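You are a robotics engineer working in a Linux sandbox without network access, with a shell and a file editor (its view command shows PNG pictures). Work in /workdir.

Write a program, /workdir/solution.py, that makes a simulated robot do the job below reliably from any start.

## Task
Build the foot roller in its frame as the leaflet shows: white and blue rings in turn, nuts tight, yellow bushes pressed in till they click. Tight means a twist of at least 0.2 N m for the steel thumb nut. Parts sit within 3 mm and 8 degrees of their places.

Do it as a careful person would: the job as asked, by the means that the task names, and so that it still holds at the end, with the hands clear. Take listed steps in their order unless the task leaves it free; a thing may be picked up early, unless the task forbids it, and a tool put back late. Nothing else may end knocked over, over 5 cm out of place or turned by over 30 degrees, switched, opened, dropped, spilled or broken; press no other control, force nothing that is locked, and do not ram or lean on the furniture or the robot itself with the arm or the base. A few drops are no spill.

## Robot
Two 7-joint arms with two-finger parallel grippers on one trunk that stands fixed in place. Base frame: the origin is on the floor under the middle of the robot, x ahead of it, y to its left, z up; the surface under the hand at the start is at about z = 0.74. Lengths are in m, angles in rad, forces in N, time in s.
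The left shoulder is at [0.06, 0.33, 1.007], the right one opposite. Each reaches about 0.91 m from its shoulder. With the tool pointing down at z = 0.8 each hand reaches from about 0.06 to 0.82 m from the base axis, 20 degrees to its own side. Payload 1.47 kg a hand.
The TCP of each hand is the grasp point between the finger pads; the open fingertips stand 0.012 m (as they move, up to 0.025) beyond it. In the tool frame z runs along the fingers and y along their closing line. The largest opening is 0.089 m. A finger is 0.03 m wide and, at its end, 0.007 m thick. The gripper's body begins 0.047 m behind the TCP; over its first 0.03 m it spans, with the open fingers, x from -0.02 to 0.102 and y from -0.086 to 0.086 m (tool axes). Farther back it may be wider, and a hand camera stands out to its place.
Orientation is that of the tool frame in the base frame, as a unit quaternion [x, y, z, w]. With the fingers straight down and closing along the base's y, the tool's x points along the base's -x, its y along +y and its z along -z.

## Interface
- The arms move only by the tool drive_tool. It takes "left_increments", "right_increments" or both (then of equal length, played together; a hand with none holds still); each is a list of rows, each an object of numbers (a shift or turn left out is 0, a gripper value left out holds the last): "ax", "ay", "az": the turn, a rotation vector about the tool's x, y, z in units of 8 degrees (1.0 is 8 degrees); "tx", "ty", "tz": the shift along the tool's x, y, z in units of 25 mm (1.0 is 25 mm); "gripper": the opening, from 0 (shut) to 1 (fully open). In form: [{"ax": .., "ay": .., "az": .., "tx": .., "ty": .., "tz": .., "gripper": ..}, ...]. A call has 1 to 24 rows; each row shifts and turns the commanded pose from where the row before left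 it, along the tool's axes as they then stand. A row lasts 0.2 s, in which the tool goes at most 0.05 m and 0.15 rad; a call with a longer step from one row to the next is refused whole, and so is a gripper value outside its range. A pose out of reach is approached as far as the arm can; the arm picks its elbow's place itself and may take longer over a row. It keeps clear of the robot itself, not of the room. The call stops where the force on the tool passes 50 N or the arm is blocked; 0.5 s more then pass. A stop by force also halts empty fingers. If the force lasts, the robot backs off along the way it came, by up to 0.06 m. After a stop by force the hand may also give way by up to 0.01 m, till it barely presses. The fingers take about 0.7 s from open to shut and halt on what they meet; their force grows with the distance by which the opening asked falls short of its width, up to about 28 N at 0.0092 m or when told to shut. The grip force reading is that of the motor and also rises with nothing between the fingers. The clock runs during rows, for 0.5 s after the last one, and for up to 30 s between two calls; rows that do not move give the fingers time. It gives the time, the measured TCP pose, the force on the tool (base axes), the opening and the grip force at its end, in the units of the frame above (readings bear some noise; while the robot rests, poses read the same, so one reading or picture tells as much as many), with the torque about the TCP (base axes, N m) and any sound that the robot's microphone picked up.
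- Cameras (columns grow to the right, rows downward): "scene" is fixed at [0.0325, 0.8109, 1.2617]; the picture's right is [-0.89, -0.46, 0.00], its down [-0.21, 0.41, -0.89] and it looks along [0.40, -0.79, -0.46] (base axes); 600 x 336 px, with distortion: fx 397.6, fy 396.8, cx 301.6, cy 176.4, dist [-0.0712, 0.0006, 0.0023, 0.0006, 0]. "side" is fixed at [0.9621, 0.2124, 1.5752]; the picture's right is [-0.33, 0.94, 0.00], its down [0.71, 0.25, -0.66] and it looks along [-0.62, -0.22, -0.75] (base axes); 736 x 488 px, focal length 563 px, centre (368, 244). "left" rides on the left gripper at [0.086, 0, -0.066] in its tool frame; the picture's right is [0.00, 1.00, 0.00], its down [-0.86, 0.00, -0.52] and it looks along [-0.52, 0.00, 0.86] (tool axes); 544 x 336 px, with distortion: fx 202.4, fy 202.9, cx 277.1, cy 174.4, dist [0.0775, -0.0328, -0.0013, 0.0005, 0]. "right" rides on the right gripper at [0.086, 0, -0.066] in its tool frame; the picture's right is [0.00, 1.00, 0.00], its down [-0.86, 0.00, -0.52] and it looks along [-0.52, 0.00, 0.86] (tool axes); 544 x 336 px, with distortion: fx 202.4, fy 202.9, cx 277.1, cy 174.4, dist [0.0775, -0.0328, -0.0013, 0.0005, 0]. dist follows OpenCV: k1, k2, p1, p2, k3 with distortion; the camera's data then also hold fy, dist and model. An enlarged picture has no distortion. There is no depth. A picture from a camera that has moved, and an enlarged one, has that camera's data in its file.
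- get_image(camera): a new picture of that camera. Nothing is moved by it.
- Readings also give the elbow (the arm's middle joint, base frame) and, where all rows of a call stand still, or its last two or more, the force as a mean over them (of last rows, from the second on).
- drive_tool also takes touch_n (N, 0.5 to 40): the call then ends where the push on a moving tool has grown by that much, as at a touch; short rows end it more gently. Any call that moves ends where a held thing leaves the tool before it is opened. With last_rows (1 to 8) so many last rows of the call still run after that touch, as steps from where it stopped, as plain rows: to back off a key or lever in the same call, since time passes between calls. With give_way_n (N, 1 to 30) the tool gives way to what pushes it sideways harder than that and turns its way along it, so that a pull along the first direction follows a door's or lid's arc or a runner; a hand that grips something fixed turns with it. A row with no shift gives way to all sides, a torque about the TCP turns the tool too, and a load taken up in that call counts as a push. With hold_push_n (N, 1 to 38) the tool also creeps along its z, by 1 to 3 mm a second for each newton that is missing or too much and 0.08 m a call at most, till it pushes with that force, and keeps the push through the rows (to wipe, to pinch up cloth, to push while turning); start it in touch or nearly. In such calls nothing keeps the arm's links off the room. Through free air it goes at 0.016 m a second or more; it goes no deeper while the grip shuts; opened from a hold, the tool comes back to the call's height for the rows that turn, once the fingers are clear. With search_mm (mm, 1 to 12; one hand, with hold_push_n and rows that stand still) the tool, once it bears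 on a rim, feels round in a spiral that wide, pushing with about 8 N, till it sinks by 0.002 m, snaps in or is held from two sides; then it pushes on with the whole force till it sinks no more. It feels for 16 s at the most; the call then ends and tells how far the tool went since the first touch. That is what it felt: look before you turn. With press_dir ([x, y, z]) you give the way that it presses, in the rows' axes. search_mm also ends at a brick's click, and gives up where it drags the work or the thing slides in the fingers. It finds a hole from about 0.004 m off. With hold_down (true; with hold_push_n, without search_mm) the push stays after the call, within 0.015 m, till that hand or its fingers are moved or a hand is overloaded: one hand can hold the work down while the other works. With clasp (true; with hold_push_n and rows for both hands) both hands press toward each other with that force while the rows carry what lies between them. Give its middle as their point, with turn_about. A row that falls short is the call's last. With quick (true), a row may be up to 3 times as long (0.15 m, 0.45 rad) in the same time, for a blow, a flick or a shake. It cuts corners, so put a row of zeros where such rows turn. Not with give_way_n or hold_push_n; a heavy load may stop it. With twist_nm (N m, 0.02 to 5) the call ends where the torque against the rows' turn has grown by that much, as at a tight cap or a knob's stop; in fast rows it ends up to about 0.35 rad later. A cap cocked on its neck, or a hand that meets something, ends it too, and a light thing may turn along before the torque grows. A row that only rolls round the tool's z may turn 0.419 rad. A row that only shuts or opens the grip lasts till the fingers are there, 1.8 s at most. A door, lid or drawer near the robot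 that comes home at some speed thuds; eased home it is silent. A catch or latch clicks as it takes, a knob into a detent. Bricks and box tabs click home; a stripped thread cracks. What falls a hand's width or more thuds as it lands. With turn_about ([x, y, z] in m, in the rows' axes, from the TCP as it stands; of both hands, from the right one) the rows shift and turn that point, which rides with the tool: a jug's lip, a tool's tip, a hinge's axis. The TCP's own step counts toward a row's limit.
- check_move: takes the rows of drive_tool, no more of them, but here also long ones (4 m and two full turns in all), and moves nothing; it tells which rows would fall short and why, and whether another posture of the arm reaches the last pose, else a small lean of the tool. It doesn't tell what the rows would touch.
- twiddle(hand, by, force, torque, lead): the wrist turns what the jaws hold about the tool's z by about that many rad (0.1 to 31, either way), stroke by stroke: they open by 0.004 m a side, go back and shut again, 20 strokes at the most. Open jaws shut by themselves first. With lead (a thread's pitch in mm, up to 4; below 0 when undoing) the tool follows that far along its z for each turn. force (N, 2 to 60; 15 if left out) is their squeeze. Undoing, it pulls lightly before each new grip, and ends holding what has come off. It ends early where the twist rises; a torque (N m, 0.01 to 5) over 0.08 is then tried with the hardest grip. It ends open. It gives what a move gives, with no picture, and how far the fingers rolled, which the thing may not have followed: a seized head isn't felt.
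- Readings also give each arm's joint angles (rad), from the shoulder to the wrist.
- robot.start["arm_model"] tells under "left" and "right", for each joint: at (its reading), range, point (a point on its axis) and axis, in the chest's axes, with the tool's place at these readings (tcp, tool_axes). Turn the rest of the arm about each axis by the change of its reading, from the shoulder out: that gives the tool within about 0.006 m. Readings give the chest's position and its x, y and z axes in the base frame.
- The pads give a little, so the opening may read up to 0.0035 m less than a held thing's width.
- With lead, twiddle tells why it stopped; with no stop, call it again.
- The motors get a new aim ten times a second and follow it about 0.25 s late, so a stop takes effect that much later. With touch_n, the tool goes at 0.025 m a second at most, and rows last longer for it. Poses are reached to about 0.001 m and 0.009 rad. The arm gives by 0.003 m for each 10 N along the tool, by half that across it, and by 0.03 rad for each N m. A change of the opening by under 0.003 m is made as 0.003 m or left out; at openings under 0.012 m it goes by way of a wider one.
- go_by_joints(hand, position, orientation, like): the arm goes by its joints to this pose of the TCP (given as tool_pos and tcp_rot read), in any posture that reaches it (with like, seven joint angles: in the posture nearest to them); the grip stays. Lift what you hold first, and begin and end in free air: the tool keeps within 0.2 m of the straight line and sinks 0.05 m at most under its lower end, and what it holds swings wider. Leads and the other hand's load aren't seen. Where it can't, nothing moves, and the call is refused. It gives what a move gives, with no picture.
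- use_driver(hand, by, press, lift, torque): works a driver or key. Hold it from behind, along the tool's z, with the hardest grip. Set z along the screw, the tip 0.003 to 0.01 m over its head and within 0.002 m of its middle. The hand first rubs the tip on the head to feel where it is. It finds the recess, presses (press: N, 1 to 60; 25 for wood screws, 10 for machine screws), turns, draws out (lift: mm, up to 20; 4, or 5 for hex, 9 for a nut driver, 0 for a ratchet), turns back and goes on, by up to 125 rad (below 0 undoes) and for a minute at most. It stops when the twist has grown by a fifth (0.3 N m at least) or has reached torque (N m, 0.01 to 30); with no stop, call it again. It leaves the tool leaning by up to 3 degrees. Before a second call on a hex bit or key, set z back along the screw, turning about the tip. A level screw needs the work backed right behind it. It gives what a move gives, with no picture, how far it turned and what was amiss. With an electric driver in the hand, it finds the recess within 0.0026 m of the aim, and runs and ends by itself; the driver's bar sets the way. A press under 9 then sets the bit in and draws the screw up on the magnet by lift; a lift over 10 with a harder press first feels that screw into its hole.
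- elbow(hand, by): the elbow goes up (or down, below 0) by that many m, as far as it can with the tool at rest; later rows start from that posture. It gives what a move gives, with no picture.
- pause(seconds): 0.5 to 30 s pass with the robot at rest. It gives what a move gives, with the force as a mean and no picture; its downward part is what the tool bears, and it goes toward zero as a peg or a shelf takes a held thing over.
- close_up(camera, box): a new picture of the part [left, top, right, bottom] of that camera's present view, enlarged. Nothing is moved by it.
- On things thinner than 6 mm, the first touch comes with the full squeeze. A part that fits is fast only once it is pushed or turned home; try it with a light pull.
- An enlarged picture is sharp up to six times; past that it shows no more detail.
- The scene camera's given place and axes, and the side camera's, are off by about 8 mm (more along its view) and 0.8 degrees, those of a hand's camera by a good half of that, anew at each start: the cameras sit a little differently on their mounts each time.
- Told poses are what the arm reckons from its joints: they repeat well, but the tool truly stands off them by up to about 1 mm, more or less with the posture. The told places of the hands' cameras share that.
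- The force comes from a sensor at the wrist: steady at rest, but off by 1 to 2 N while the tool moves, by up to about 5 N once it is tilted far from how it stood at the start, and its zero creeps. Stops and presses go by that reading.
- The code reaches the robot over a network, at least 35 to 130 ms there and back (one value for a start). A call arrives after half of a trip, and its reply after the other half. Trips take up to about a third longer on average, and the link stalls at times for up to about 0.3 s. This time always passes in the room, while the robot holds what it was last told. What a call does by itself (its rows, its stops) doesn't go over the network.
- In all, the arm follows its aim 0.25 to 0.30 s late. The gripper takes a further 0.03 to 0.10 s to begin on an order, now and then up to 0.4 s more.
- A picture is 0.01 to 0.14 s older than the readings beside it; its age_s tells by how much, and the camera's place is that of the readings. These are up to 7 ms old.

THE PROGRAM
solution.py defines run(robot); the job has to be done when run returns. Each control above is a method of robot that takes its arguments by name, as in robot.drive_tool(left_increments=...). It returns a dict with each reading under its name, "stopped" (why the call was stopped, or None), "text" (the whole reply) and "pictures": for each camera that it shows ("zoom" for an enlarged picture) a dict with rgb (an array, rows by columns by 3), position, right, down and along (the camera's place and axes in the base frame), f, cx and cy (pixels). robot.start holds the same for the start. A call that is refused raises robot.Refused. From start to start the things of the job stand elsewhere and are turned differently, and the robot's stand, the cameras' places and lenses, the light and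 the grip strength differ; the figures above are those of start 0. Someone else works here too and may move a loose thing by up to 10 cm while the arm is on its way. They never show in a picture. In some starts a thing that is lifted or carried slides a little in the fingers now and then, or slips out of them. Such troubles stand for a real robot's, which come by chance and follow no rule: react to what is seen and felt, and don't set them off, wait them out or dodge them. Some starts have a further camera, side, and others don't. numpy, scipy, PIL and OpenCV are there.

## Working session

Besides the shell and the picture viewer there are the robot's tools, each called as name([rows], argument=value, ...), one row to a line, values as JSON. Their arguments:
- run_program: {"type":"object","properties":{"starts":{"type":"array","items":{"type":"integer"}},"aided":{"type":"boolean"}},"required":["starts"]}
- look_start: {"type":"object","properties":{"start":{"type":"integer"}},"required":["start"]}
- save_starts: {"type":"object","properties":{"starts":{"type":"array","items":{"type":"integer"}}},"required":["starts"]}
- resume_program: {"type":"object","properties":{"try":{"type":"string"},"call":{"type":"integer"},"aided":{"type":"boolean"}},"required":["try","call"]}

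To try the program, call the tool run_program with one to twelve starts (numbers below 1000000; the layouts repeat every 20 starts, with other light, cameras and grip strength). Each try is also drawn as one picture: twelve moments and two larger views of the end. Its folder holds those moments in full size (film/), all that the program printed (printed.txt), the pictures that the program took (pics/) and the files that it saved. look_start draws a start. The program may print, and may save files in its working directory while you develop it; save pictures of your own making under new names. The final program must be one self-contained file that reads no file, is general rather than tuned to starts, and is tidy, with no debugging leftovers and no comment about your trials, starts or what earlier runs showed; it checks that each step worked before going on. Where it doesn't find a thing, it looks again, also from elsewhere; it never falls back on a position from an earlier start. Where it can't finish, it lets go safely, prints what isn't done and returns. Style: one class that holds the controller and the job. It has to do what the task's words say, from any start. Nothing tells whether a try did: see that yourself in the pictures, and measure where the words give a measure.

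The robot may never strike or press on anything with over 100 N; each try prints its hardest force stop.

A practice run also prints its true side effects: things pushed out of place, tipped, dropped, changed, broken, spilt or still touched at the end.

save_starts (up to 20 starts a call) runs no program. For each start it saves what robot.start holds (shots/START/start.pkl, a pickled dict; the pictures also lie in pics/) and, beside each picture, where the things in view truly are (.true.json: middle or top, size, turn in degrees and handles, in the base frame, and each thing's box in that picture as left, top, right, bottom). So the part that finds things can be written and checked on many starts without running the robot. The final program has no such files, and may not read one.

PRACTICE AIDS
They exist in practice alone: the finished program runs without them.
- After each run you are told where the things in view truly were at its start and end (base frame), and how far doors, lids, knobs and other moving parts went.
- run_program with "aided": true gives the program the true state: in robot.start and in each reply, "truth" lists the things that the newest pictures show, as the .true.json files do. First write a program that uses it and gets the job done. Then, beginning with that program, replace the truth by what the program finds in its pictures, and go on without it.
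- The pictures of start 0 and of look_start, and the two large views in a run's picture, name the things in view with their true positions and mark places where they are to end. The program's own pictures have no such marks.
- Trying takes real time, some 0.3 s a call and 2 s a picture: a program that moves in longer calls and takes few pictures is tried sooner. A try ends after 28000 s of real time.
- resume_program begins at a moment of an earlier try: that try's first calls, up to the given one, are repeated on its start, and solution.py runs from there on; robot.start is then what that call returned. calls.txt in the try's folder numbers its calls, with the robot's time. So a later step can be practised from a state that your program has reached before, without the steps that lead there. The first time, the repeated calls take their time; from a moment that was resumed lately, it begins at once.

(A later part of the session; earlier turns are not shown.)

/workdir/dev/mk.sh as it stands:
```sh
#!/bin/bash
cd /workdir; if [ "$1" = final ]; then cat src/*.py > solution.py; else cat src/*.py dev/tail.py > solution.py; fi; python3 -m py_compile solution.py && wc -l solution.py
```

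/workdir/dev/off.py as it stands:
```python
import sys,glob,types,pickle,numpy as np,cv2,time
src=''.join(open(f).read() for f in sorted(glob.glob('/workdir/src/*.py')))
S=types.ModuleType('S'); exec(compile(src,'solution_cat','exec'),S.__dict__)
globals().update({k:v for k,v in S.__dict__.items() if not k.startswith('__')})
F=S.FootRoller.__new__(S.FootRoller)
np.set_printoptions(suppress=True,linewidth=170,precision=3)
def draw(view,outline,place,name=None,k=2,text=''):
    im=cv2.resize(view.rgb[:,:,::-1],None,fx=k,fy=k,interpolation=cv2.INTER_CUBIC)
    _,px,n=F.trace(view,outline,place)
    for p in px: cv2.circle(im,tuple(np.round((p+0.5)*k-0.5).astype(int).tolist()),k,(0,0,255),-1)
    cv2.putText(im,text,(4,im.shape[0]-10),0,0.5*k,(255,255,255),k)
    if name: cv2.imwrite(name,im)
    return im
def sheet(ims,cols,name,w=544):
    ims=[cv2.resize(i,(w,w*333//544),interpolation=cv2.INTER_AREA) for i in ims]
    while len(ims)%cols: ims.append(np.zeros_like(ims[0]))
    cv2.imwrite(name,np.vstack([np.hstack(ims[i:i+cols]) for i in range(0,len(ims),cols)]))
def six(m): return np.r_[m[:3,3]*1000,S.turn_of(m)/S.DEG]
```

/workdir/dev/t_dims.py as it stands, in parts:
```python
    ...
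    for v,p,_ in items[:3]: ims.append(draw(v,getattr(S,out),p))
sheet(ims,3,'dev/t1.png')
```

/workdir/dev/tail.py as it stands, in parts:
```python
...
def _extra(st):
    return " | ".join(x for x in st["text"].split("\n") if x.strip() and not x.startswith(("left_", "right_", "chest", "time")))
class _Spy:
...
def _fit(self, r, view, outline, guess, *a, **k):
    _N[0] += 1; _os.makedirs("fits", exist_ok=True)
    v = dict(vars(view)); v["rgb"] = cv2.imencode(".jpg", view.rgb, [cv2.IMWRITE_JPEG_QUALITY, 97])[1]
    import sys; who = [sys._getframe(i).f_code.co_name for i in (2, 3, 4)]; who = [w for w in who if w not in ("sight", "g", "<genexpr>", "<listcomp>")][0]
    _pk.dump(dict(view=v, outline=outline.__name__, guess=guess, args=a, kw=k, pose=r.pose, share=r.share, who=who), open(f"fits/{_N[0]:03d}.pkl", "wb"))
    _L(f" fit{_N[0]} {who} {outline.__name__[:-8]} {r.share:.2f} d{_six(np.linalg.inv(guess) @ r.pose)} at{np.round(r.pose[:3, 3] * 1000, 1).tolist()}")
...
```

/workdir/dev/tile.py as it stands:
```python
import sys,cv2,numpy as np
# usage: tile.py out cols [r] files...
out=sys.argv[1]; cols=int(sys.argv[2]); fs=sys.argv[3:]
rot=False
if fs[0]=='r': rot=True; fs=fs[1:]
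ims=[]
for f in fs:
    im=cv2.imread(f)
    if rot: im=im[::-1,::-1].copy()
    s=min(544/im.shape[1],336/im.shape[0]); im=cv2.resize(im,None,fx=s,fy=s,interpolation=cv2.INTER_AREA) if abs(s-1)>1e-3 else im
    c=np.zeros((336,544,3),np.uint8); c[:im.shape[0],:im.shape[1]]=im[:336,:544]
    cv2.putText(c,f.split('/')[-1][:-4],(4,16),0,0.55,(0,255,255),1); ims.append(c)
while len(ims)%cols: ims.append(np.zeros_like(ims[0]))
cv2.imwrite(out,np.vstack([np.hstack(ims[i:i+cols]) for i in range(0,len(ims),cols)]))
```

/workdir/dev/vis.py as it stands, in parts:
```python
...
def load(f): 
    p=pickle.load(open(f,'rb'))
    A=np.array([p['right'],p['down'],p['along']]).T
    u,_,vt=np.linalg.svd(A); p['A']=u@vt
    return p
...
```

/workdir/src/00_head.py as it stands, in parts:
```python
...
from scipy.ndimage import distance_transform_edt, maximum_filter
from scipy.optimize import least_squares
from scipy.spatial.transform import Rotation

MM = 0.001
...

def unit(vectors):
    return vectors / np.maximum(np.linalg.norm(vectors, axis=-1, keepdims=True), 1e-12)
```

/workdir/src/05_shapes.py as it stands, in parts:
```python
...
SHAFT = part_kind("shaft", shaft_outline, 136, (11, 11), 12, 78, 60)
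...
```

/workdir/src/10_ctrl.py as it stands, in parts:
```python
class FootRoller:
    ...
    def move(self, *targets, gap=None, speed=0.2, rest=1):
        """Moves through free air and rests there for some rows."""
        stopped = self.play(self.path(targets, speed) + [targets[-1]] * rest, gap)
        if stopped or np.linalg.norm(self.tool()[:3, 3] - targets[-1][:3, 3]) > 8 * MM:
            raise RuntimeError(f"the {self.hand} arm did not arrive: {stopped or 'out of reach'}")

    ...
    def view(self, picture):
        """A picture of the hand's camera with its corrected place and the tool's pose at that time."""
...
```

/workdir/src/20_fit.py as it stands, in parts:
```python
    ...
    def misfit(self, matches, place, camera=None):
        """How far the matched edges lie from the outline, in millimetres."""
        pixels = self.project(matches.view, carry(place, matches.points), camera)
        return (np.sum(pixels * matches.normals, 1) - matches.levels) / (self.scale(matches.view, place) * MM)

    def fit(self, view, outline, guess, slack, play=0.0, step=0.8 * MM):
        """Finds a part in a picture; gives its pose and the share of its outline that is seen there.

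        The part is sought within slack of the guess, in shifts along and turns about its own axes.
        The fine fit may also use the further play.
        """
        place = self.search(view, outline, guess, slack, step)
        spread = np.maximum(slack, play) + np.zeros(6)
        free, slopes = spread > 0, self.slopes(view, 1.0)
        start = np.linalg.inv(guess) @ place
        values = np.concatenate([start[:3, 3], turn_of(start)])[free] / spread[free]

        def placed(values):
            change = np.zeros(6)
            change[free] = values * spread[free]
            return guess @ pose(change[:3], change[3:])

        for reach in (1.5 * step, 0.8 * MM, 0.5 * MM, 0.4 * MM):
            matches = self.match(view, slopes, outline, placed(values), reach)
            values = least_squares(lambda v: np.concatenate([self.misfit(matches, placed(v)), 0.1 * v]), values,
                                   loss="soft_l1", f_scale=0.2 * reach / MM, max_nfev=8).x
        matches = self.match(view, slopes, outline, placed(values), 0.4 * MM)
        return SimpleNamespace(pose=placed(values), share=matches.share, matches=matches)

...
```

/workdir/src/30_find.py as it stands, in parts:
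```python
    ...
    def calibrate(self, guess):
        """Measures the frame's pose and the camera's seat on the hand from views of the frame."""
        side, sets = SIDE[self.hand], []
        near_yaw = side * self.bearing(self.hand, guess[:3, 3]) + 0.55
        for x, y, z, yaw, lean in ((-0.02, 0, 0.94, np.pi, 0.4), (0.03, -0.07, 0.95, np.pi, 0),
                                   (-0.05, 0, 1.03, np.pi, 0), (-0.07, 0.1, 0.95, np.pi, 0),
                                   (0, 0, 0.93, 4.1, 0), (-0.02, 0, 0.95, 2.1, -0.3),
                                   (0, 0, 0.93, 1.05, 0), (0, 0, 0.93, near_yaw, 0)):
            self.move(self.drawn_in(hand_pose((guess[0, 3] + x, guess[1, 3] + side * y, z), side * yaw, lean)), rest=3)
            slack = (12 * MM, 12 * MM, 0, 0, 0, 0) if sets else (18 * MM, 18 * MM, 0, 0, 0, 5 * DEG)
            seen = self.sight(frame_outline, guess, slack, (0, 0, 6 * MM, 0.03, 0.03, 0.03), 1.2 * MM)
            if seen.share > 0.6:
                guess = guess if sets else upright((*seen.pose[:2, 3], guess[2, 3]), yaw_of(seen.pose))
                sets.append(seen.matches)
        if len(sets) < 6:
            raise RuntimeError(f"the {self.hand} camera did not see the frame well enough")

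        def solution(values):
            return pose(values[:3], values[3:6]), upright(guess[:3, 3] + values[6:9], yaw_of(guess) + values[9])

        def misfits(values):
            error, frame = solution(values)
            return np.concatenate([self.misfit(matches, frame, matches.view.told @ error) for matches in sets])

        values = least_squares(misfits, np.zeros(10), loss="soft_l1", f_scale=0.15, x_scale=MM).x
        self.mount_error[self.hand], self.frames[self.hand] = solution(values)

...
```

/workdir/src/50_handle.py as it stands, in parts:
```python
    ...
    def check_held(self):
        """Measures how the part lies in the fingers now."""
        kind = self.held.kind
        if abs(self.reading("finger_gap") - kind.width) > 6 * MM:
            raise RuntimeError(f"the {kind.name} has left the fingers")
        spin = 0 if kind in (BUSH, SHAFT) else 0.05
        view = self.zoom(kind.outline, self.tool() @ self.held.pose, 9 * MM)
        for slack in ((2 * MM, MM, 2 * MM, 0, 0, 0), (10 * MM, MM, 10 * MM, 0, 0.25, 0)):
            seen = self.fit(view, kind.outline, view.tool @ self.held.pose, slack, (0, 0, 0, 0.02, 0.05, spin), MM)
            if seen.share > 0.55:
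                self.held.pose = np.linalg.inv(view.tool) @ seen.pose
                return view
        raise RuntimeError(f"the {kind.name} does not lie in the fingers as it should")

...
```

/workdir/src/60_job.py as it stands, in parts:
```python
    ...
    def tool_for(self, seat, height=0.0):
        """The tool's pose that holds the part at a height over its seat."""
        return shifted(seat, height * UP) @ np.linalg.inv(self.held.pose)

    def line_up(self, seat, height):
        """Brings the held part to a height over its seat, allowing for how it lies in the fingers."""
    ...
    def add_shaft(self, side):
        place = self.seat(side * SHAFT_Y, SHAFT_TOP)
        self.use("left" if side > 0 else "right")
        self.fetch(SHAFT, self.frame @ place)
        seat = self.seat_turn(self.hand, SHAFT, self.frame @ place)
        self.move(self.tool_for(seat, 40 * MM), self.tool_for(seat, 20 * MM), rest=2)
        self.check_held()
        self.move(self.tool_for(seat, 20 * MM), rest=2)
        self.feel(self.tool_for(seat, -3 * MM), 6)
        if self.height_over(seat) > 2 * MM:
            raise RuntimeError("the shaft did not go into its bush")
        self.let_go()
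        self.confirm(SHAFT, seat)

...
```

run_program(starts=[0])

```text
start 0: the program ran to its end; ended at 45 s after 23 calls; force stops 0; side effects: none; picture: runs/008_start0/film.png
truly, at the start (base frame, m): hexagon shaft middle [0.275, -0.015, 0.815], turned -90.0 degrees; knobbed ring middle [0.488, -0.132, 0.749], turned -122.0 degrees; ribbed ring middle [0.243, -0.406, 0.749], turned -174.0 degrees; knobbed ring middle [0.508, 0.088, 0.749], turned 133.0 degrees; ribbed ring middle [0.204, -0.029, 0.749], turned -101.0 degrees; knobbed ring middle [0.531, 0.363, 0.749], turned 121.0 degrees; hexagon shaft middle [0.275, -0.085, 0.815], turned -90.0 degrees; ribbed ring middle [0.307, -0.364, 0.749], turned 50.0 degrees; knobbed ring middle [0.247, 0.103, 0.749], turned 70.0 degrees; ribbed ring middle [0.442, -0.216, 0.749], turned -68.0 degrees; knobbed ring middle [0.527, 0.181, 0.749], turned 70.0 degrees; ribbed ring middle [0.296, -0.216, 0.749], turned -44.0 degrees; side plate middle [0.356, 0.314, 0.745], turned -97.0 degrees; flanged bush middle [0.415, 0.149, 0.748], turned 54.0 degrees; steel thumb nut middle [0.525, -0.267, 0.747], turned -94.0 degrees; flanged bush middle [0.384, -0.241, 0.748], turned -35.0 degrees
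truly, at the end (base frame, m): hexagon shaft middle [0.275, -0.015, 0.815], turned -90.0 degrees; knobbed ring middle [0.488, -0.132, 0.749], turned -122.0 degrees; ribbed ring middle [0.243, -0.406, 0.749], turned -174.0 degrees; knobbed ring middle [0.508, 0.088, 0.749], turned 133.0 degrees; ribbed ring middle [0.204, -0.029, 0.749], turned -101.0 degrees; knobbed ring middle [0.531, 0.363, 0.749], turned 121.0 degrees; hexagon shaft middle [0.275, -0.085, 0.815], turned -90.0 degrees; ribbed ring middle [0.307, -0.364, 0.749], turned 50.0 degrees; knobbed ring middle [0.247, 0.103, 0.749], turned 70.0 degrees; ribbed ring middle [0.442, -0.216, 0.749], turned -68.0 degrees; knobbed ring middle [0.527, 0.181, 0.749], turned 70.0 degrees; ribbed ring middle [0.296, -0.216, 0.749], turned -44.0 degrees; side plate middle [0.356, 0.314, 0.745], turned -97.0 degrees; flanged bush middle [0.415, 0.149, 0.748], turned 54.0 degrees; steel thumb nut middle [0.525, -0.267, 0.747], turned -94.0 degrees; flanged bush middle [0.384, -0.241, 0.748], turned -35.0 degrees
and] * y, 0), 1.05, 0.45, turn)
  File "solution.py", line 617, in look_from_over
    return self.look_round()
           ~~~~~~~~~~~~~~~^^
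  File "solution.py", line 1019, in g
    try: r = f(self, *a, **k)
             ~^^^^^^^^^^^^^^^
  File "solution.py", line 604, in look_round
    for new in self.spot_parts(chart):
               ~~~~~~~~~~~~~~~^^^^^^^
  File "solution.py", line 582, in spot_parts
    things = [SimpleNamespace(kind=PLATE, pose=shifted(place, PLATE.height * UP), score=score)] * (score > 0.55)
             ~~~~~~~~~~~~~~~~~~~~~~~~~~~~~~~~~~~~~~~~~~~~~~~~~~~~~~~~~~~~~~~~~~~~~~~~~~~~~~~~~~~^~~~~~~~~~~~~~~~
TypeError: can't multiply sequence by non-int of type 'numpy.bool'

calls 23 time 44.9
```

```bash
cd /workdir; python3 - <<'E'
p='/workdir/src/30_find.py'; s=open(p).read()
s=s.replace("score=score)] * (score > 0.55)","score=score)] if score > 0.55 else []")
open(p,'w').write(s)
E
dev/mk.sh; wc -l src/*; grep -v '^  #' runs/008_start0/log.txt | head -20
```

```text
1041 solution.py
   90 src/00_head.py
    2 src/03_dims.py
  141 src/05_shapes.py
  187 src/10_ctrl.py
  101 src/20_fit.py
  143 src/30_find.py
   90 src/40_plan.py
  110 src/50_handle.py
  129 src/60_job.py
  993 total
 fit1 calibrate frame 1.00 d[2.2, 2.4, -1.9, 0.2, 0.4, 0.1] at[402.2, -45.6, 752.1]
 fit2 calibrate frame 0.58 d[0.0, -0.0, 0.0, 0.0, -0.0, 0.0] at[402.2, -45.6, 754.0]
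 fit3 calibrate frame 1.00 d[-1.7, -0.2, -1.4, 0.2, 0.5, -0.1] at[400.5, -45.9, 752.6]
 fit4 calibrate frame 0.99 d[-1.0, -0.4, -1.5, 0.1, 0.5, -0.1] at[401.2, -46.1, 752.5]
 fit5 calibrate frame 0.99 d[2.9, 1.1, -1.0, 0.3, 0.2, -0.0] at[405.1, -44.5, 753.0]
 fit6 calibrate frame 0.99 d[-1.6, -5.2, -0.2, -0.1, 0.4, -0.1] at[400.6, -50.8, 753.8]
 fit7 calibrate frame 0.98 d[2.1, -7.5, -1.0, -0.3, -0.1, -0.0] at[404.3, -53.1, 753.0]
 fit8 calibrate frame 1.00 d[6.7, -5.2, -1.2, -0.1, -0.1, -0.1] at[408.9, -50.8, 752.8]
 cal right [2.0, 0.1, -3.1, 0.5, 0.2, -0.0] [404.9, -48.7, 754.6, 0.0, 0.0, 0.1]
Traceback (most recent call last):
  File "solution.py", line 1039, in run
    try: job.build()
         ~~~~~~~~~^^
  File "solution.py", line 978, in build
    self.prepare()
    ~~~~~~~~~~~~^^
  File "solution.py", line 972, in prepare
    self.survey(SURVEY)
    ~~~~~~~~~~~^^^^^^^^
  File "solution.py", line 660, in survey
```

run_program(starts=[0])

```text
start 0: the program ran to its end; ended at 133 s after 73 calls; force stops 0; side effects: fr shaft1 is still touched; picture: runs/009_start0/film.png
truly, at the start (base frame, m): hexagon shaft middle [0.275, -0.015, 0.815], turned -90.0 degrees; knobbed ring middle [0.488, -0.132, 0.749], turned -122.0 degrees; ribbed ring middle [0.243, -0.406, 0.749], turned -174.0 degrees; knobbed ring middle [0.508, 0.088, 0.749], turned 133.0 degrees; ribbed ring middle [0.204, -0.029, 0.749], turned -101.0 degrees; knobbed ring middle [0.531, 0.363, 0.749], turned 121.0 degrees; hexagon shaft middle [0.275, -0.085, 0.815], turned -90.0 degrees; ribbed ring middle [0.307, -0.364, 0.749], turned 50.0 degrees; knobbed ring middle [0.247, 0.103, 0.749], turned 70.0 degrees; ribbed ring middle [0.442, -0.216, 0.749],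 turned -68.0 degrees; knobbed ring middle [0.527, 0.181, 0.749], turned 70.0 degrees; ribbed ring middle [0.296, -0.216, 0.749], turned -44.0 degrees; side plate middle [0.356, 0.314, 0.745], turned -97.0 degrees; flanged bush middle [0.415, 0.149, 0.748], turned 54.0 degrees; steel thumb nut middle [0.525, -0.267, 0.747], turned -94.0 degrees; flanged bush middle [0.384, -0.241, 0.748], turned -35.0 degrees
truly, at the end (base frame, m): hexagon shaft middle [0.405, -0.02, 0.823], turned -90.0 degrees; knobbed ring middle [0.488, -0.132, 0.749], turned -122.0 degrees; ribbed ring middle [0.243, -0.406, 0.749], turned -174.0 degrees; knobbed ring middle [0.508, 0.088, 0.749], turned 133.0 degrees; ribbed ring middle [0.204, -0.029, 0.749], turned -101.0 degrees; knobbed ring middle [0.531, 0.363, 0.749], turned 121.0 degrees; hexagon shaft middle [0.406, -0.079, 0.823], turned -90.0 degrees; ribbed ring middle [0.307, -0.364, 0.749], turned 50.0 degrees; knobbed ring middle [0.247, 0.103, 0.749], turned 70.0 degrees; ribbed ring middle [0.442, -0.216, 0.749], turned -68.0 degrees; knobbed ring middle [0.527, 0.181, 0.749], turned 70.0 degrees; ribbed ring middle [0.296, -0.216, 0.749], turned -44.0 degrees; side plate middle [0.356, 0.314, 0.745], turned -97.0 degrees; flanged bush middle [0.415, 0.149, 0.748], turned 54.0 degrees; steel thumb nut middle [0.525, -0.267, 0.747], turned -94.0 degrees; flanged bush middle [0.384, -0.241, 0.748], turned -35.0 degrees
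Traceback (most recent call last):
  File "solution.py", line 1039, in run
    try: job.build()
         ~~~~~~~~~^^
  File "solution.py", line 980, in build
    self.add_shaft(side)
    ~~~~~~~~~~~~~~^^^^^^
  File "solution.py", line 1019, in g
    try: r = f(self, *a, **k)
             ~^^^^^^^^^^^^^^^
  File "solution.py", line 905, in add_shaft
    self.check_held()
    ~~~~~~~~~~~~~~~^^
  File "solution.py", line 828, in check_held
    raise RuntimeError(f"the {kind.name} does not lie in the fingers as it should")
RuntimeError: the shaft does not lie in the fingers as it should

calls 73 time 132.6
```

```bash
cd /workdir; cat > dev/fits.py <<'E'
from off import *
def loadfit(run,n):
    f=pickle.load(open(glob.glob(f'runs/{run}*/fits/{n:03d}.pkl')[0],'rb')); v=f['view']; v['rgb']=cv2.imdecode(v['rgb'],1); f['view']=SimpleNamespace(**v); return f
if __name__=='__main__':
    run=sys.argv[1]; ims=[]; redo='redo' in sys.argv
    for n in [int(a) for a in sys.argv[2:] if a.isdigit()]:
        f=loadfit(run,n); o=getattr(S,f['outline'])
        if redo:
            r=F.fit(f['view'],o,f['guess'],*f['args'],**f['kw']); f['pose']=r.pose; f['share']=r.share; print(n,round(r.share,2),six(np.linalg.inv(f['guess'])@r.pose))
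        im=draw(f['view'],o,f['pose'])[::-1,::-1].copy(); cv2.putText(im,f"{n} {f['who']} {f['share']:.2f}",(5,40),0,1.2,(0,255,255),2); ims.append(im)
    sheet(ims,min(3,len(ims)),'dev/t1.png')
E
sed -n '20,$p' runs/009_start0/log.txt | grep -v '^  File\|^    ' | tail -32 | cut -c1-230; python3 dev/fits.py 009 17 18 19 20 24 25
```

```text
 plan left yaw90 lean0 room13 direct True
  #50 drive l t95 r5  p[274.7, -15.0, 928.2] F[-0.2, 0.1, 0.1] M[-0.02, -0.04, 0.0] g23.7 q[-0.7, 0.6, 1.9, 2.3, -0.6, 1.2, -0.1] left joints allow a turn about the tool's z of: [3.316, -3.491]
 fit18 take shaft 0.95 d[-0.3, 0.1, 0.1, 0.0, 0.0, 0.0] at[274.3, -15.5, 882.3]
  #52 drive l t96 r1  p[274.2, -15.5, 912.7] F[0.0, 0.2, 0.2] M[-0.04, -0.01, 0.0] g23.7 q[-0.7, 0.6, 1.9, 2.3, -0.6, 1.1, -0.0] left joints allow a turn about the tool's z of: [3.316, -3.491]
  #53 drive l t100 r18 {'touch_n': 6} p[274.2, -15.7, 849.2] F[-0.3, 0.0, 0.3] M[-0.01, -0.04, 0.0] g23.7 q[-0.6, 0.6, 1.6, 2.4, -0.7, 0.9, -0.0] left joints allow a turn about the tool's z of: [3.316, -3.491]
  #54 drive l t101 r1  p[274.6, -15.6, 849.2] F[0.9, 0.2, 0.3] M[-0.01, -0.1, 0.0] g12.0 q[-0.6, 0.5, 1.6, 2.4, -0.7, 0.9, -0.0] left joints allow a turn about the tool's z of: [3.316, -3.491]
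  #55 drive l t103 r6  p[274.5, -15.4, 894.0] F[-0.1, 0.0, -1.1] M[0.01, -0.02, -0.02] g12.0 q[-0.7, 0.6, 1.8, 2.3, -0.7, 1.0, -0.0] left joints allow a turn about the tool's z of: [3.316, -3.491]
  #56 drive l t105 r9  p[404.1, -20.7, 876.7] F[0.0, -0.1, -1.0] M[0.0, 0.0, 0.0] g12.0 q[-0.4, 0.6, 1.4, 2.0, -0.7, 1.1, -0.3] left joints allow a turn about the tool's z of: [2.967, -3.665]
 fit19 check_held shaft 0.90 d[0.6, 0.0, -0.9, -0.3, 0.1, -0.0] at[403.4, -19.9, 908.9]
  #58 drive l t107 r3  p[404.2, -20.8, 877.4] F[0.0, -0.1, -0.9] M[0.01, 0.0, 0.0] g12.0 q[-0.4, 0.6, 1.4, 2.0, -0.7, 1.1, -0.3] left joints allow a turn about the tool's z of: [2.967, -3.665]
  #59 drive l t109 r8 {'touch_n': 6} p[404.7, -20.7, 857.5] F[0.2, 0.3, 0.4] M[0.05, -0.02, 0.0] g12.0 q[-0.4, 0.7, 1.3, 2.1, -0.8, 1.0, -0.2] left joints allow a turn about the tool's z of: [2.967, -3.665] | stopped in row 8 (lef
  #60 drive l t110 r1  p[404.7, -20.7, 857.5] F[-0.1, 0.1, 0.3] M[-0.01, -0.01, 0.0] g24.3 q[-0.4, 0.7, 1.3, 2.1, -0.8, 1.0, -0.2] left joints allow a turn about the tool's z of: [2.967, -3.665]
  #61 drive l t112 r6  p[404.6, -20.6, 937.2] F[-0.2, -0.1, 0.0] M[0.02, -0.03, 0.0] g24.3 q[-0.5, 0.6, 1.5, 2.0, -0.6, 1.2, -0.3] left joints allow a turn about the tool's z of: [2.967, -3.665]
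 fit20 confirm shaft 0.91 d[-0.3, 0.7, 0.4, 0.0, 0.0, 0.0] at[403.8, -20.3, 890.1]
ADD_SHAFT [-1] call 62
  #63 drive l t116 r17  p[330.7, 521.0, 1030.0] F[0.0, -0.2, 0.1] M[0.02, 0.0, -0.01] g24.3 q[-2.2, 1.3, 2.3, 2.2, -0.9, 1.9, -0.5] left joints allow a turn about the tool's z of: [2.967, -4.014]
  #64 drive r t120 r16  p[276.2, -86.7, 939.2] F[0.0, -0.2, 0.4] M[0.03, 0.01, 0.0] g88.8 q[0.4, -0.5, 0.4, 2.6, 0.2, 1.1, -0.9] right joints allow a turn about the tool's z of: [4.538, -3.316]
 fit21 locate_shaft shaft 0.95 d[3.0, 1.0, 1.6, 0.0, 0.0, 0.0] at[275.0, -84.0, 884.6]
 plan right yaw-90 lean0 room30 direct True
  #66 drive r t122 r5  p[275.2, -84.1, 931.2] F[0.1, 0.0, 0.3] M[0.0, 0.02, 0.0] g23.7 q[0.4, -0.5, 0.4, 2.6, 0.2, 1.0, -0.9] right joints allow a turn about the tool's z of: [4.538, -3.316]
 fit22 take shaft 0.95 d[-0.3, -0.0, 0.1, 0.0, 0.0, 0.0] at[275.0, -83.7, 884.7]
  #68 drive r t123 r1  p[275.2, -83.5, 915.4] F[0.0, 0.1, 0.2] M[0.0, -0.01, 0.0] g23.7 q[0.4, -0.5, 0.4, 2.6, 0.2, 1.0, -0.9] right joints allow a turn about the tool's z of: [4.538, -3.316]
  #69 drive r t128 r18 {'touch_n': 6} p[275.4, -83.0, 851.9] F[0.0, -0.1, 0.4] M[0.01, -0.01, 0.01] g23.7 q[0.4, -0.3, 0.5, 2.7, 0.2, 0.7, -0.9] right joints allow a turn about the tool's z of: [4.538, -2.269]
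  #70 drive r t128 r1  p[275.3, -83.2, 851.8] F[-0.3, -0.4, 0.4] M[0.01, 0.03, 0.0] g12.0 q[0.4, -0.3, 0.5, 2.7, 0.2, 0.7, -0.9] right joints allow a turn about the tool's z of: [4.538, -2.269]
  #71 drive r t130 r6  p[275.0, -83.6, 897.0] F[-0.2, 0.0, -1.1] M[0.0, -0.02, -0.01] g12.0 q[0.4, -0.4, 0.4, 2.6, 0.2, 0.9, -0.9] right joints allow a turn about the tool's z of: [4.538, -3.142]
  #72 drive r t133 r9  p[405.8, -77.9, 881.7] F[-0.8, -0.7, 4.9] M[-0.03, 0.03, -0.01] g12.0 q[0.3, -0.0, 0.4, 2.3, 0.0, 0.8, -0.9] right joints allow a turn about the tool's z of: [4.014, -2.094]
 fit23 check_held shaft 0.43 d[-17.2, 1.3, 5.0, -0.3, -4.0, -0.0] at[406.8, -59.9, 920.2]
 fit24 check_held shaft 0.51 d[-7.5, 0.5, -11.2, -0.2, 0.9, 0.0] at[406.0, -69.7, 904.0]
TROUBLE add_shaft the shaft does not lie in the fingers as it should
Traceback (most recent call last):
RuntimeError: the shaft does not lie in the fingers as it should
Traceback (most recent call last):
  File "/workdir/dev/fits.py", line 7, in <module>
    f=loadfit(run,n); o=getattr(S,f['outline'])
  File "/workdir/dev/fits.py", line 3, in loadfit
    f=pickle.load(open(glob.glob(f'runs/{run}*/fits/{n:03d}.pkl')[0],'rb')); v=f['view']; v['rgb']=cv2.imdecode(v['rgb'],1); f['view']=SimpleNamespace(**v); return f
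                       ~~~~~~~~~~~~~~~~~~~~~~~~~~~~~~~~~~~~~~~~~~^^^
IndexError: list index out of range
```

View /workdir/dev/t1.png

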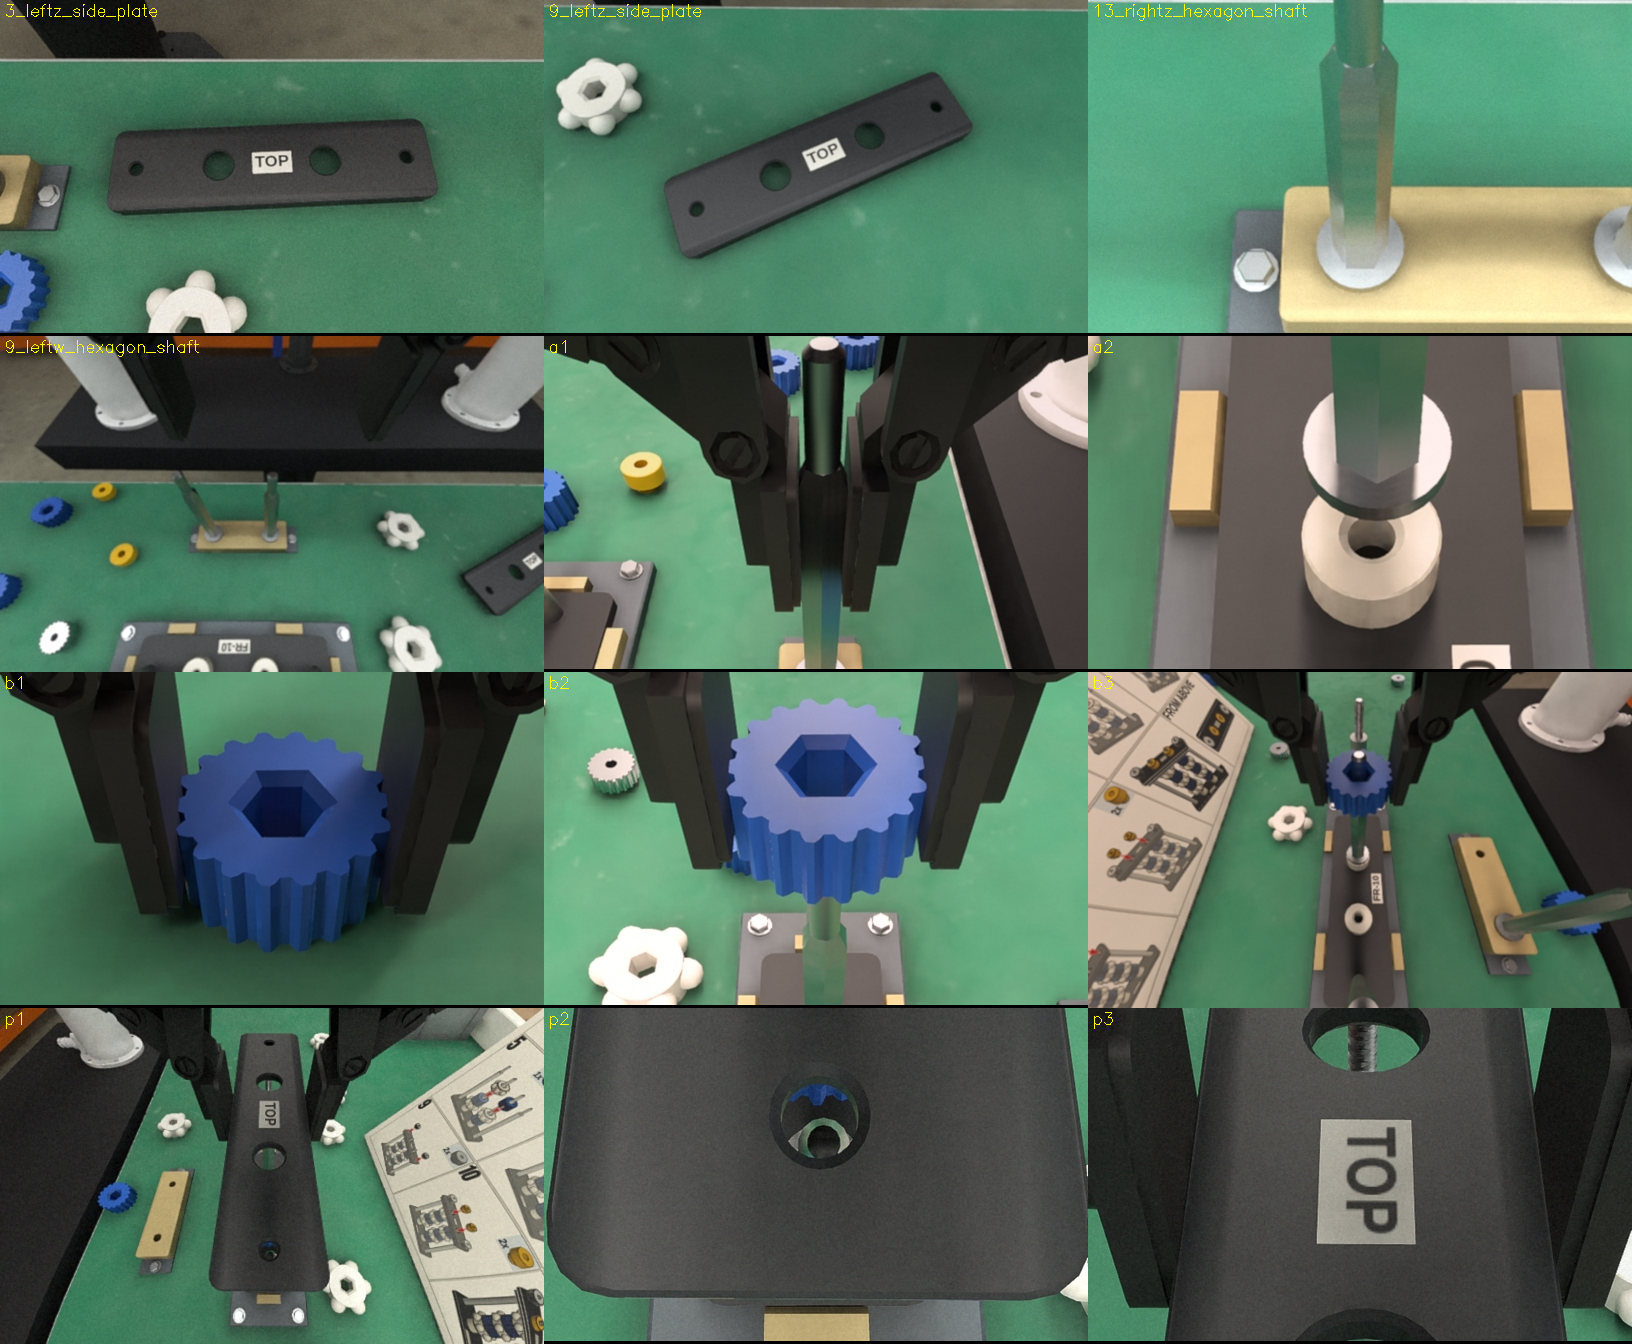

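```bash
cd /workdir; ls runs/009_start0 runs/009_start0/pics | tail -22 | tr '\n' ' '; sed -i 's/; _os.makedirs("fits", exist_ok=True)//; s#fits/{_N#fit{_N#' dev/tail.py; sed -i 's#fits/{n:03d}#fit{n:03d}#' dev/fits.py; sed -i 's/not x.startswith(("left_", "right_", "chest", "time"))/not x.startswith(("left_", "right_", "chest", "time", "left joints", "right joints"))/' dev/tail.py; python3 dev/tile.py dev/t1.png 3 r $(ls runs/009_start0/pics/*.png | tail -5 | sed -n '1p;4p;5p'); tail -4 runs/009_start0/calls.txt | cut -c1-200
```

```text
050_zoom.json 050_zoom.png 053_zoom.json 053_zoom.png 057_left.json 057_left.png 059_left.json 059_left.png 062_zoom.json 062_zoom.png 064_zoom.json 064_zoom.png 071_zoom.json 071_zoom.png 077_zoom.json 077_zoom.png 081_zoom.json 081_zoom.png 084_zoom.json 084_zoom.png 091_zoom.json 091_zoom.png 70 128.5 s drive_tool
71 130.2 s drive_tool
72 132.6 s drive_tool
73 132.7 s close_up
```

View /workdir/dev/t1.png

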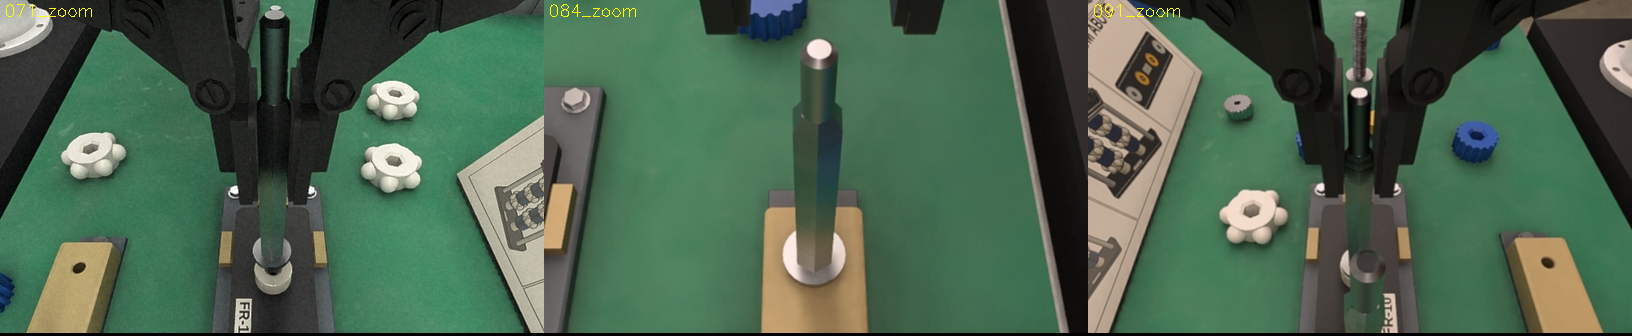

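```bash
cd /workdir; python3 - <<'E'
def sub(f,a,b):
    p='/workdir/src/'+f; s=open(p).read(); assert a in s,(f,a); open(p,'w').write(s.replace(a,b))
sub('00_head.py','from scipy.optimize import least_squares\n','')
sub('00_head.py','''def unit(vectors):''','''def solve(misfits, values, tolerance, rounds):
    """The values that make the misfits small; misfits over the tolerance count less and less."""
    for _ in range(rounds):
        errors = misfits(values)
        slopes = np.column_stack([misfits(values + 1e-5 * way) - errors for way in np.eye(len(values))]) / 1e-5
        weights = (1 + (errors / tolerance) ** 2) ** -0.25
        values = values - np.linalg.lstsq(slopes * weights[:, None], errors * weights, rcond=None)[0]
    return values


def unit(vectors):''')
sub('20_fit.py','''            values = least_squares(lambda v: np.concatenate([self.misfit(matches, placed(v)), 0.1 * v]), values,
                                   loss="soft_l1", f_scale=0.2 * reach / MM, max_nfev=8).x
''','''            values = solve(lambda v: np.concatenate([self.misfit(matches, placed(v)), 0.2 * v]), values, 0.2 * reach / MM, 4)
''')
sub('30_find.py','''least_squares(misfits, np.zeros(10), loss="soft_l1", f_scale=0.15, x_scale=MM).x''','solve(misfits, np.zeros(10), 0.15, 12)')
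sub('50_handle.py','''        for slack in ((2 * MM, MM, 2 * MM, 0, 0, 0), (10 * MM, MM, 10 * MM, 0, 0.25, 0)):
            seen = self.fit(view, kind.outline, view.tool @ self.held.pose, slack, (0, 0, 0, 0.02, 0.05, spin), MM)
            if seen.share > 0.55:''','''        for slack in ((2 * MM, MM, 2 * MM, 0, 0, 0), (10 * MM, MM, (36 if kind is SHAFT else 14) * MM, 0, 0.2, 0)):
            seen = self.fit(view, kind.outline, view.tool @ self.held.pose, slack, (0, 0, 0, 0.02, 0.05, spin), MM)
            if seen.share > 0.55:''')
sub('60_job.py','''        self.move(self.tool_for(seat, 40 * MM), self.tool_for(seat, 20 * MM), rest=2)
        self.check_held()
        self.move(self.tool_for(seat, 20 * MM), rest=2)
''','''        self.line_up(seat, 60 * MM)
''')
E
dev/mk.sh
```

```text
1047 solution.py
```

run_program(starts=[0])

```text
start 0: the program ran to its end; ended at 309 s after 173 calls; force stops 0; side effects: none; picture: runs/010_start0/film.png
truly, at the start (base frame, m): hexagon shaft middle [0.275, -0.015, 0.815], turned -90.0 degrees; knobbed ring middle [0.488, -0.132, 0.749], turned -122.0 degrees; ribbed ring middle [0.243, -0.406, 0.749], turned -174.0 degrees; knobbed ring middle [0.508, 0.088, 0.749], turned 133.0 degrees; ribbed ring middle [0.204, -0.029, 0.749], turned -101.0 degrees; knobbed ring middle [0.531, 0.363, 0.749], turned 121.0 degrees; hexagon shaft middle [0.275, -0.085, 0.815], turned -90.0 degrees; ribbed ring middle [0.307, -0.364, 0.749], turned 50.0 degrees; knobbed ring middle [0.247, 0.103, 0.749], turned 70.0 degrees; ribbed ring middle [0.442, -0.216, 0.749], turned -68.0 degrees; knobbed ring middle [0.527, 0.181, 0.749], turned 70.0 degrees; ribbed ring middle [0.296, -0.216, 0.749], turned -44.0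 degrees; side plate middle [0.356, 0.314, 0.745], turned -97.0 degrees; flanged bush middle [0.415, 0.149, 0.748], turned 54.0 degrees; steel thumb nut middle [0.525, -0.267, 0.747], turned -94.0 degrees; flanged bush middle [0.384, -0.241, 0.748], turned -35.0 degrees
truly, at the end (base frame, m): hexagon shaft middle [0.405, -0.02, 0.823], turned -90.0 degrees; knobbed ring middle [0.405, -0.08, 0.799], turned -119.0 degrees; ribbed ring middle [0.243, -0.406, 0.749], turned -174.0 degrees; knobbed ring middle [0.404, -0.019, 0.781], turned 60.0 degrees; ribbed ring middle [0.382, -0.058, 0.772], turned -114.0 degrees; knobbed ring middle [0.531, 0.363, 0.749], turned 121.0 degrees; hexagon shaft middle [0.405, -0.08, 0.823], turned -90.0 degrees; ribbed ring middle [0.307, -0.364, 0.749], turned 50.0 degrees; knobbed ring middle [0.247, 0.103, 0.749], turned 70.0 degrees; ribbed ring middle [0.405, -0.08, 0.781], turned -59.0 degrees; knobbed ring middle [0.527, 0.181, 0.749], turned 70.0 degrees; ribbed ring middle [0.405, -0.02, 0.799], turned -60.0 degrees; side plate middle [0.356, 0.314, 0.745], turned -97.0 degrees; flanged bush middle [0.415, 0.149, 0.748], turned 54.0 degrees; steel thumb nut middle [0.525, -0.267, 0.747], turned -94.0 degrees; flanged bush middle [0.384, -0.241, 0.748], turned -35.0 degrees
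self.tool_for(seat, height), rest=2)
    ~~~~~~~~~~~^^^^^^^^^^^^^^^^^^^^^^^^^^^^^^^^^^^^^
  File "solution.py", line 370, in travel
    self.move(*[leg for leg, last in zip(legs, [self.aim] + legs) if not np.allclose(leg, last)] or [target],
    ~~~~~~~~~^^^^^^^^^^^^^^^^^^^^^^^^^^^^^^^^^^^^^^^^^^^^^^^^^^^^^^^^^^^^^^^^^^^^^^^^^^^^^^^^^^^^^^^^^^^^^^^^
              gap=gap, rest=rest)
              ^^^^^^^^^^^^^^^^^^^
  File "solution.py", line 352, in move
    raise RuntimeError(f"the {self.hand} arm did not arrive: {stopped or 'out of reach'}")
RuntimeError: the right arm did not arrive: stopped in row 17 (right hand): the held thing left the tool; the commanded pose is now the measured one

calls 173 time 309.4
```

```bash
cd /workdir; cat > dev/lg.sh <<'E'
#!/bin/bash
# lg.sh run from-pattern nlines : compact log
f=$(ls -d /workdir/runs/$1*|head -1)/log.txt
grep -v '^  File\|^    \|^ things\|calibrate' $f | sed 's/ q\[[^]]*\]//; s/ drive//; s/; the commanded pose is now the measured one//; s/, /,/g' | cut -c1-${W:-190}
E
chmod +x dev/lg.sh; dev/lg.sh 010 | grep -A200 'ADD_SHAFT \[-1' | grep -v '^  #.*r[0-9]*  p.*g\(88\|23\|24\|4[89]\.[0-9] $\|6[01]\)'
```

```text
ADD_SHAFT [-1] call 62
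 fit21 locate_shaft shaft 0.89 d[3.1,1.2,0.8,0.0,0.0,0.0] at[274.8,-83.9,883.8]
 plan right yaw-90 lean0 room30 direct True
 fit22 take shaft 0.96 d[-0.0,0.2,0.1,0.0,0.0,0.0] at[275.0,-83.9,883.9]
  #69 r t129 r19 {'touch_n': 6} p[275.2,-83.6,850.4] F[-0.1,-0.1,0.6] M[0.01,-0.01,0.01] g23.7 
  #70 r t130 r1  p[275.2,-83.6,850.5] F[-0.3,-0.1,0.4] M[0.03,-0.03,0.01] g12.0 
  #71 r t132 r6  p[274.7,-84.1,895.4] F[0.0,0.0,-0.8] M[0.0,0.0,0.0] g12.0 
  #72 r t135 r13  p[404.9,-79.4,918.8] F[-0.1,-0.3,-0.8] M[0.05,-0.01,0.0] g12.0 
 fit23 check_held shaft 0.80 d[1.6,0.4,-0.4,-0.0,0.3,-0.0] at[404.9,-80.0,951.5]
  #74 r t137 r3  p[404.6,-77.2,919.2] F[-0.1,0.0,-0.8] M[0.0,0.0,0.0] g12.0 
 fit24 check_held shaft 0.85 d[0.4,0.0,-0.2,0.0,0.3,0.0] at[404.8,-77.9,952.0]
  #76 r t138 r3  p[404.9,-77.0,918.7] F[-0.2,-0.1,-0.9] M[0.02,-0.03,0.0] g12.0 
  #77 r t142 r18 {'touch_n': 6} p[405.1,-77.2,858.4] F[-0.9,-0.8,3.4] M[0.0,0.05,0.01] g12.0 
 fit25 confirm shaft 0.80 d[-0.2,-0.2,-0.1,0.0,0.0,0.0] at[404.8,-78.5,891.6]
ADD_RING ['blue ring',-1,0] call 80
 fit26 locate blue 0.97 d[0.3,-0.3,0.4,0.0,0.0,-7.0] at[442.3,-214.3,758.4]
 plan right yaw-127 lean0 room14 direct True
 fit27 take blue 0.99 d[0.0,0.1,0.0,0.0,0.0,0.0] at[442.4,-214.5,758.4]
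  #87 r t157 r7 {'touch_n': 6} p[443.0,-214.1,768.3] F[-0.1,-0.1,0.3] M[0.01,-0.01,0.0] g48.9 
  #88 r t158 r1  p[442.8,-214.9,768.3] F[0.2,0.1,0.4] M[-0.02,0.03,0.0] g36.9 
  #89 r t160 r6  p[442.9,-214.4,813.8] F[-0.2,0.0,0.3] M[0.01,-0.02,0.0] g36.9 
  #90 r t164 r15  p[404.5,-78.7,926.2] F[0.0,-0.2,0.2] M[0.02,0.0,0.0] g36.9 
 fit28 check_held blue 0.95 d[1.9,0.4,0.3,-0.3,0.3,0.1] at[403.7,-79.2,916.2]
  #92 r t165 r3  p[405.3,-76.6,925.5] F[-0.1,-0.1,0.2] M[0.01,-0.01,0.0] g36.9 
 fit29 check_held blue 0.95 d[-0.0,-0.0,0.0,-0.0,0.0,-0.0] at[404.8,-77.7,915.8]
  #94 r t167 r3  p[405.3,-76.7,925.5] F[0.0,-0.1,0.2] M[0.01,0.01,0.0] g36.9 
  #95 r t172 r21 {'touch_n': 8} p[405.8,-77.3,851.1] F[0.0,-0.4,0.3] M[0.03,0.02,0.01] g36.9 
 fit30 confirm blue 0.70 d[-0.6,0.2,0.3,0.0,0.0,1.5] at[405.4,-78.3,791.0]
ADD_RING ['white ring',1,0] call 98
 fit31 locate white 0.83 d[-0.1,1.0,0.3,0.0,0.0,-2.1] at[487.9,-131.0,758.3]
 plan right yaw-122 lean-0.15 room4 direct False
 fit32 take white 0.93 d[0.1,0.1,0.5,0.0,0.0,-0.0] at[487.9,-131.2,758.8]
  #105 r t185 r8 {'touch_n': 6} p[490.7,-126.7,767.7] F[0.0,-0.3,0.5] M[0.05,0.0,0.0] g60.9 
PUT_DOWN [['left']] call 107
  #109 r t195 r7 {'touch_n': 3} p[462.0,-225.5,768.0] F[0.1,-0.3,0.9] M[0.02,0.02,0.0] g48.9 stopped in row 7 (right hand): the force on the tool changed by as much as was asked; the command
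 fit33 locate white 0.81 d[-0.9,-0.4,-1.6,0.0,0.0,12.8] at[507.1,87.6,756.4]
 plan left yaw-167 lean0 room17 direct True
 fit34 take white 0.88 d[0.2,-0.2,0.3,0.0,0.0,0.1] at[506.9,87.7,756.7]
  #119 l t213 r7 {'touch_n': 6} p[506.8,88.1,765.6] F[-0.2,0.0,0.3] M[0.0,-0.03,0.0] g60.9 
 fit35 check_held white 0.79 d[-0.9,-0.4,-0.2,-0.5,-0.0,0.1] at[403.4,-20.5,913.2]
  #125 l t228 r21 {'touch_n': 8} p[403.3,-19.3,849.2] F[0.2,0.1,0.0] M[-0.02,-0.01,0.01] g48.9 
 fit36 confirm white 0.55 d[0.3,0.5,0.0,0.0,0.0,-0.2] at[403.8,-20.0,788.9]
ADD_RING ['blue ring',1,1] call 128
 fit37 locate blue 0.97 d[0.1,-0.7,1.2,0.0,0.0,17.0] at[296.1,-214.7,759.2]
 plan right yaw-103 lean0 room30 direct True
 fit38 take blue 1.00 d[-0.1,-0.4,-0.7,0.0,0.0,0.0] at[295.8,-214.6,758.6]
  #136 r t246 r8 {'touch_n': 6} p[296.3,-214.5,769.2] F[0.6,0.2,0.5] M[-0.03,0.08,0.01] g48.9 
  #137 r t247 r1  p[296.1,-214.6,769.1] F[0.2,0.2,0.4] M[-0.03,0.04,0.01] g36.9 
  #138 r t249 r6  p[296.1,-214.5,814.3] F[0.2,0.0,0.2] M[0.0,0.03,0.0] g36.9 
  #139 r t253 r17  p[404.7,-18.3,925.1] F[0.4,0.0,0.2] M[0.0,0.06,0.01] g36.9 
 fit39 check_held blue 0.95 d[1.2,0.3,-0.6,0.3,0.2,-0.3] at[404.4,-18.7,914.6]
  #141 r t254 r3  p[405.1,-17.0,926.1] F[0.2,0.1,0.5] M[-0.02,0.03,0.0] g36.9 
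 fit40 check_held blue 0.95 d[0.0,-0.0,-0.0,0.0,0.0,0.0] at[404.8,-17.6,915.5]
  #143 r t255 r3  p[405.4,-17.8,926.6] F[0.2,0.0,0.4] M[0.01,0.03,0.0] g36.9 
  #144 r t260 r21 {'touch_n': 8} p[404.8,-17.8,851.0] F[0.3,0.0,0.4] M[-0.02,0.01,0.01] g36.9 
 fit41 confirm blue 0.70 d[0.0,-0.5,0.1,0.0,0.0,0.8] at[404.4,-18.5,808.8]
ADD_RING ['white ring',-1,1] call 147
 fit42 locate white 0.78 d[0.9,0.3,0.2,0.0,0.0,-2.0] at[458.9,-229.7,758.2]
 plan right yaw-122 lean0 room18 direct True
 fit43 take white 0.94 d[0.0,0.1,0.6,0.0,0.0,0.0] at[459.0,-229.8,758.8]
  #154 r t274 r8 {'touch_n': 6} p[459.1,-229.9,767.3] F[0.3,0.0,0.7] M[0.0,0.05,0.01] g60.9 
 fit44 check_held white 0.87 d[1.0,0.4,-0.5,-0.2,-0.1,-0.3] at[404.7,-78.9,915.0]
  #160 r t288 r21 {'touch_n': 8} p[405.8,-78.0,851.4] F[0.1,-0.2,0.4] M[0.01,0.05,0.01] g48.9 
 fit45 confirm white 0.69 d[-0.4,-0.0,0.1,0.0,0.0,0.5] at[405.1,-78.3,808.8]
ADD_RING ['blue ring',-1,2] call 163
 fit46 locate blue 0.99 d[0.1,-0.1,1.1,0.0,0.0,19.9] at[204.1,-28.1,759.1]
 plan right yaw-40 lean0 room15 direct True
 fit47 take blue 0.99 d[-0.1,-0.1,-0.9,0.0,0.0,0.0] at[204.0,-28.1,758.2]
  #170 r t302 r8 {'touch_n': 6} p[204.0,-28.0,768.5] F[0.0,0.2,0.8] M[-0.03,-0.01,0.01] g48.3 
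  #171 r t304 r1  p[204.1,-27.7,768.7] F[0.2,0.2,0.7] M[-0.03,0.03,0.0] g36.9 
  #172 r t306 r6  p[204.7,-28.2,813.8] F[0.0,0.0,0.1] M[0.0,0.01,0.0] g36.9 
  #173 r t309 r22  p[378.1,-72.1,940.0] F[0.3,0.2,0.6] M[-0.01,0.04,0.01] g0.0 heard: thud | stopped in row 17 (right hand): the held thing left the tool
TROUBLE add_ring the right arm did not arrive: stopped in row 17 (right hand): the held thing left the tool
Traceback (most recent call last):
RuntimeError: the right arm did not arrive: stopped in row 17 (right hand): the held thing left the tool
```

```bash
cd /workdir; ls runs/010_start0/film; python3 -c "
import cv2
im=cv2.imread('runs/010_start0/film.png'); print(im.shape)
cv2.imwrite('dev/t1.png',im[int(im.shape[0]*0.55):])"
```

```text
00_0s.png
01_22s.png
02_43s.png
03_63s.png
04_84s.png
05_106s.png
06_132s.png
07_164s.png
08_193s.png
09_228s.png
10_271s.png
11_309s.png
(1000, 1280, 3)
```

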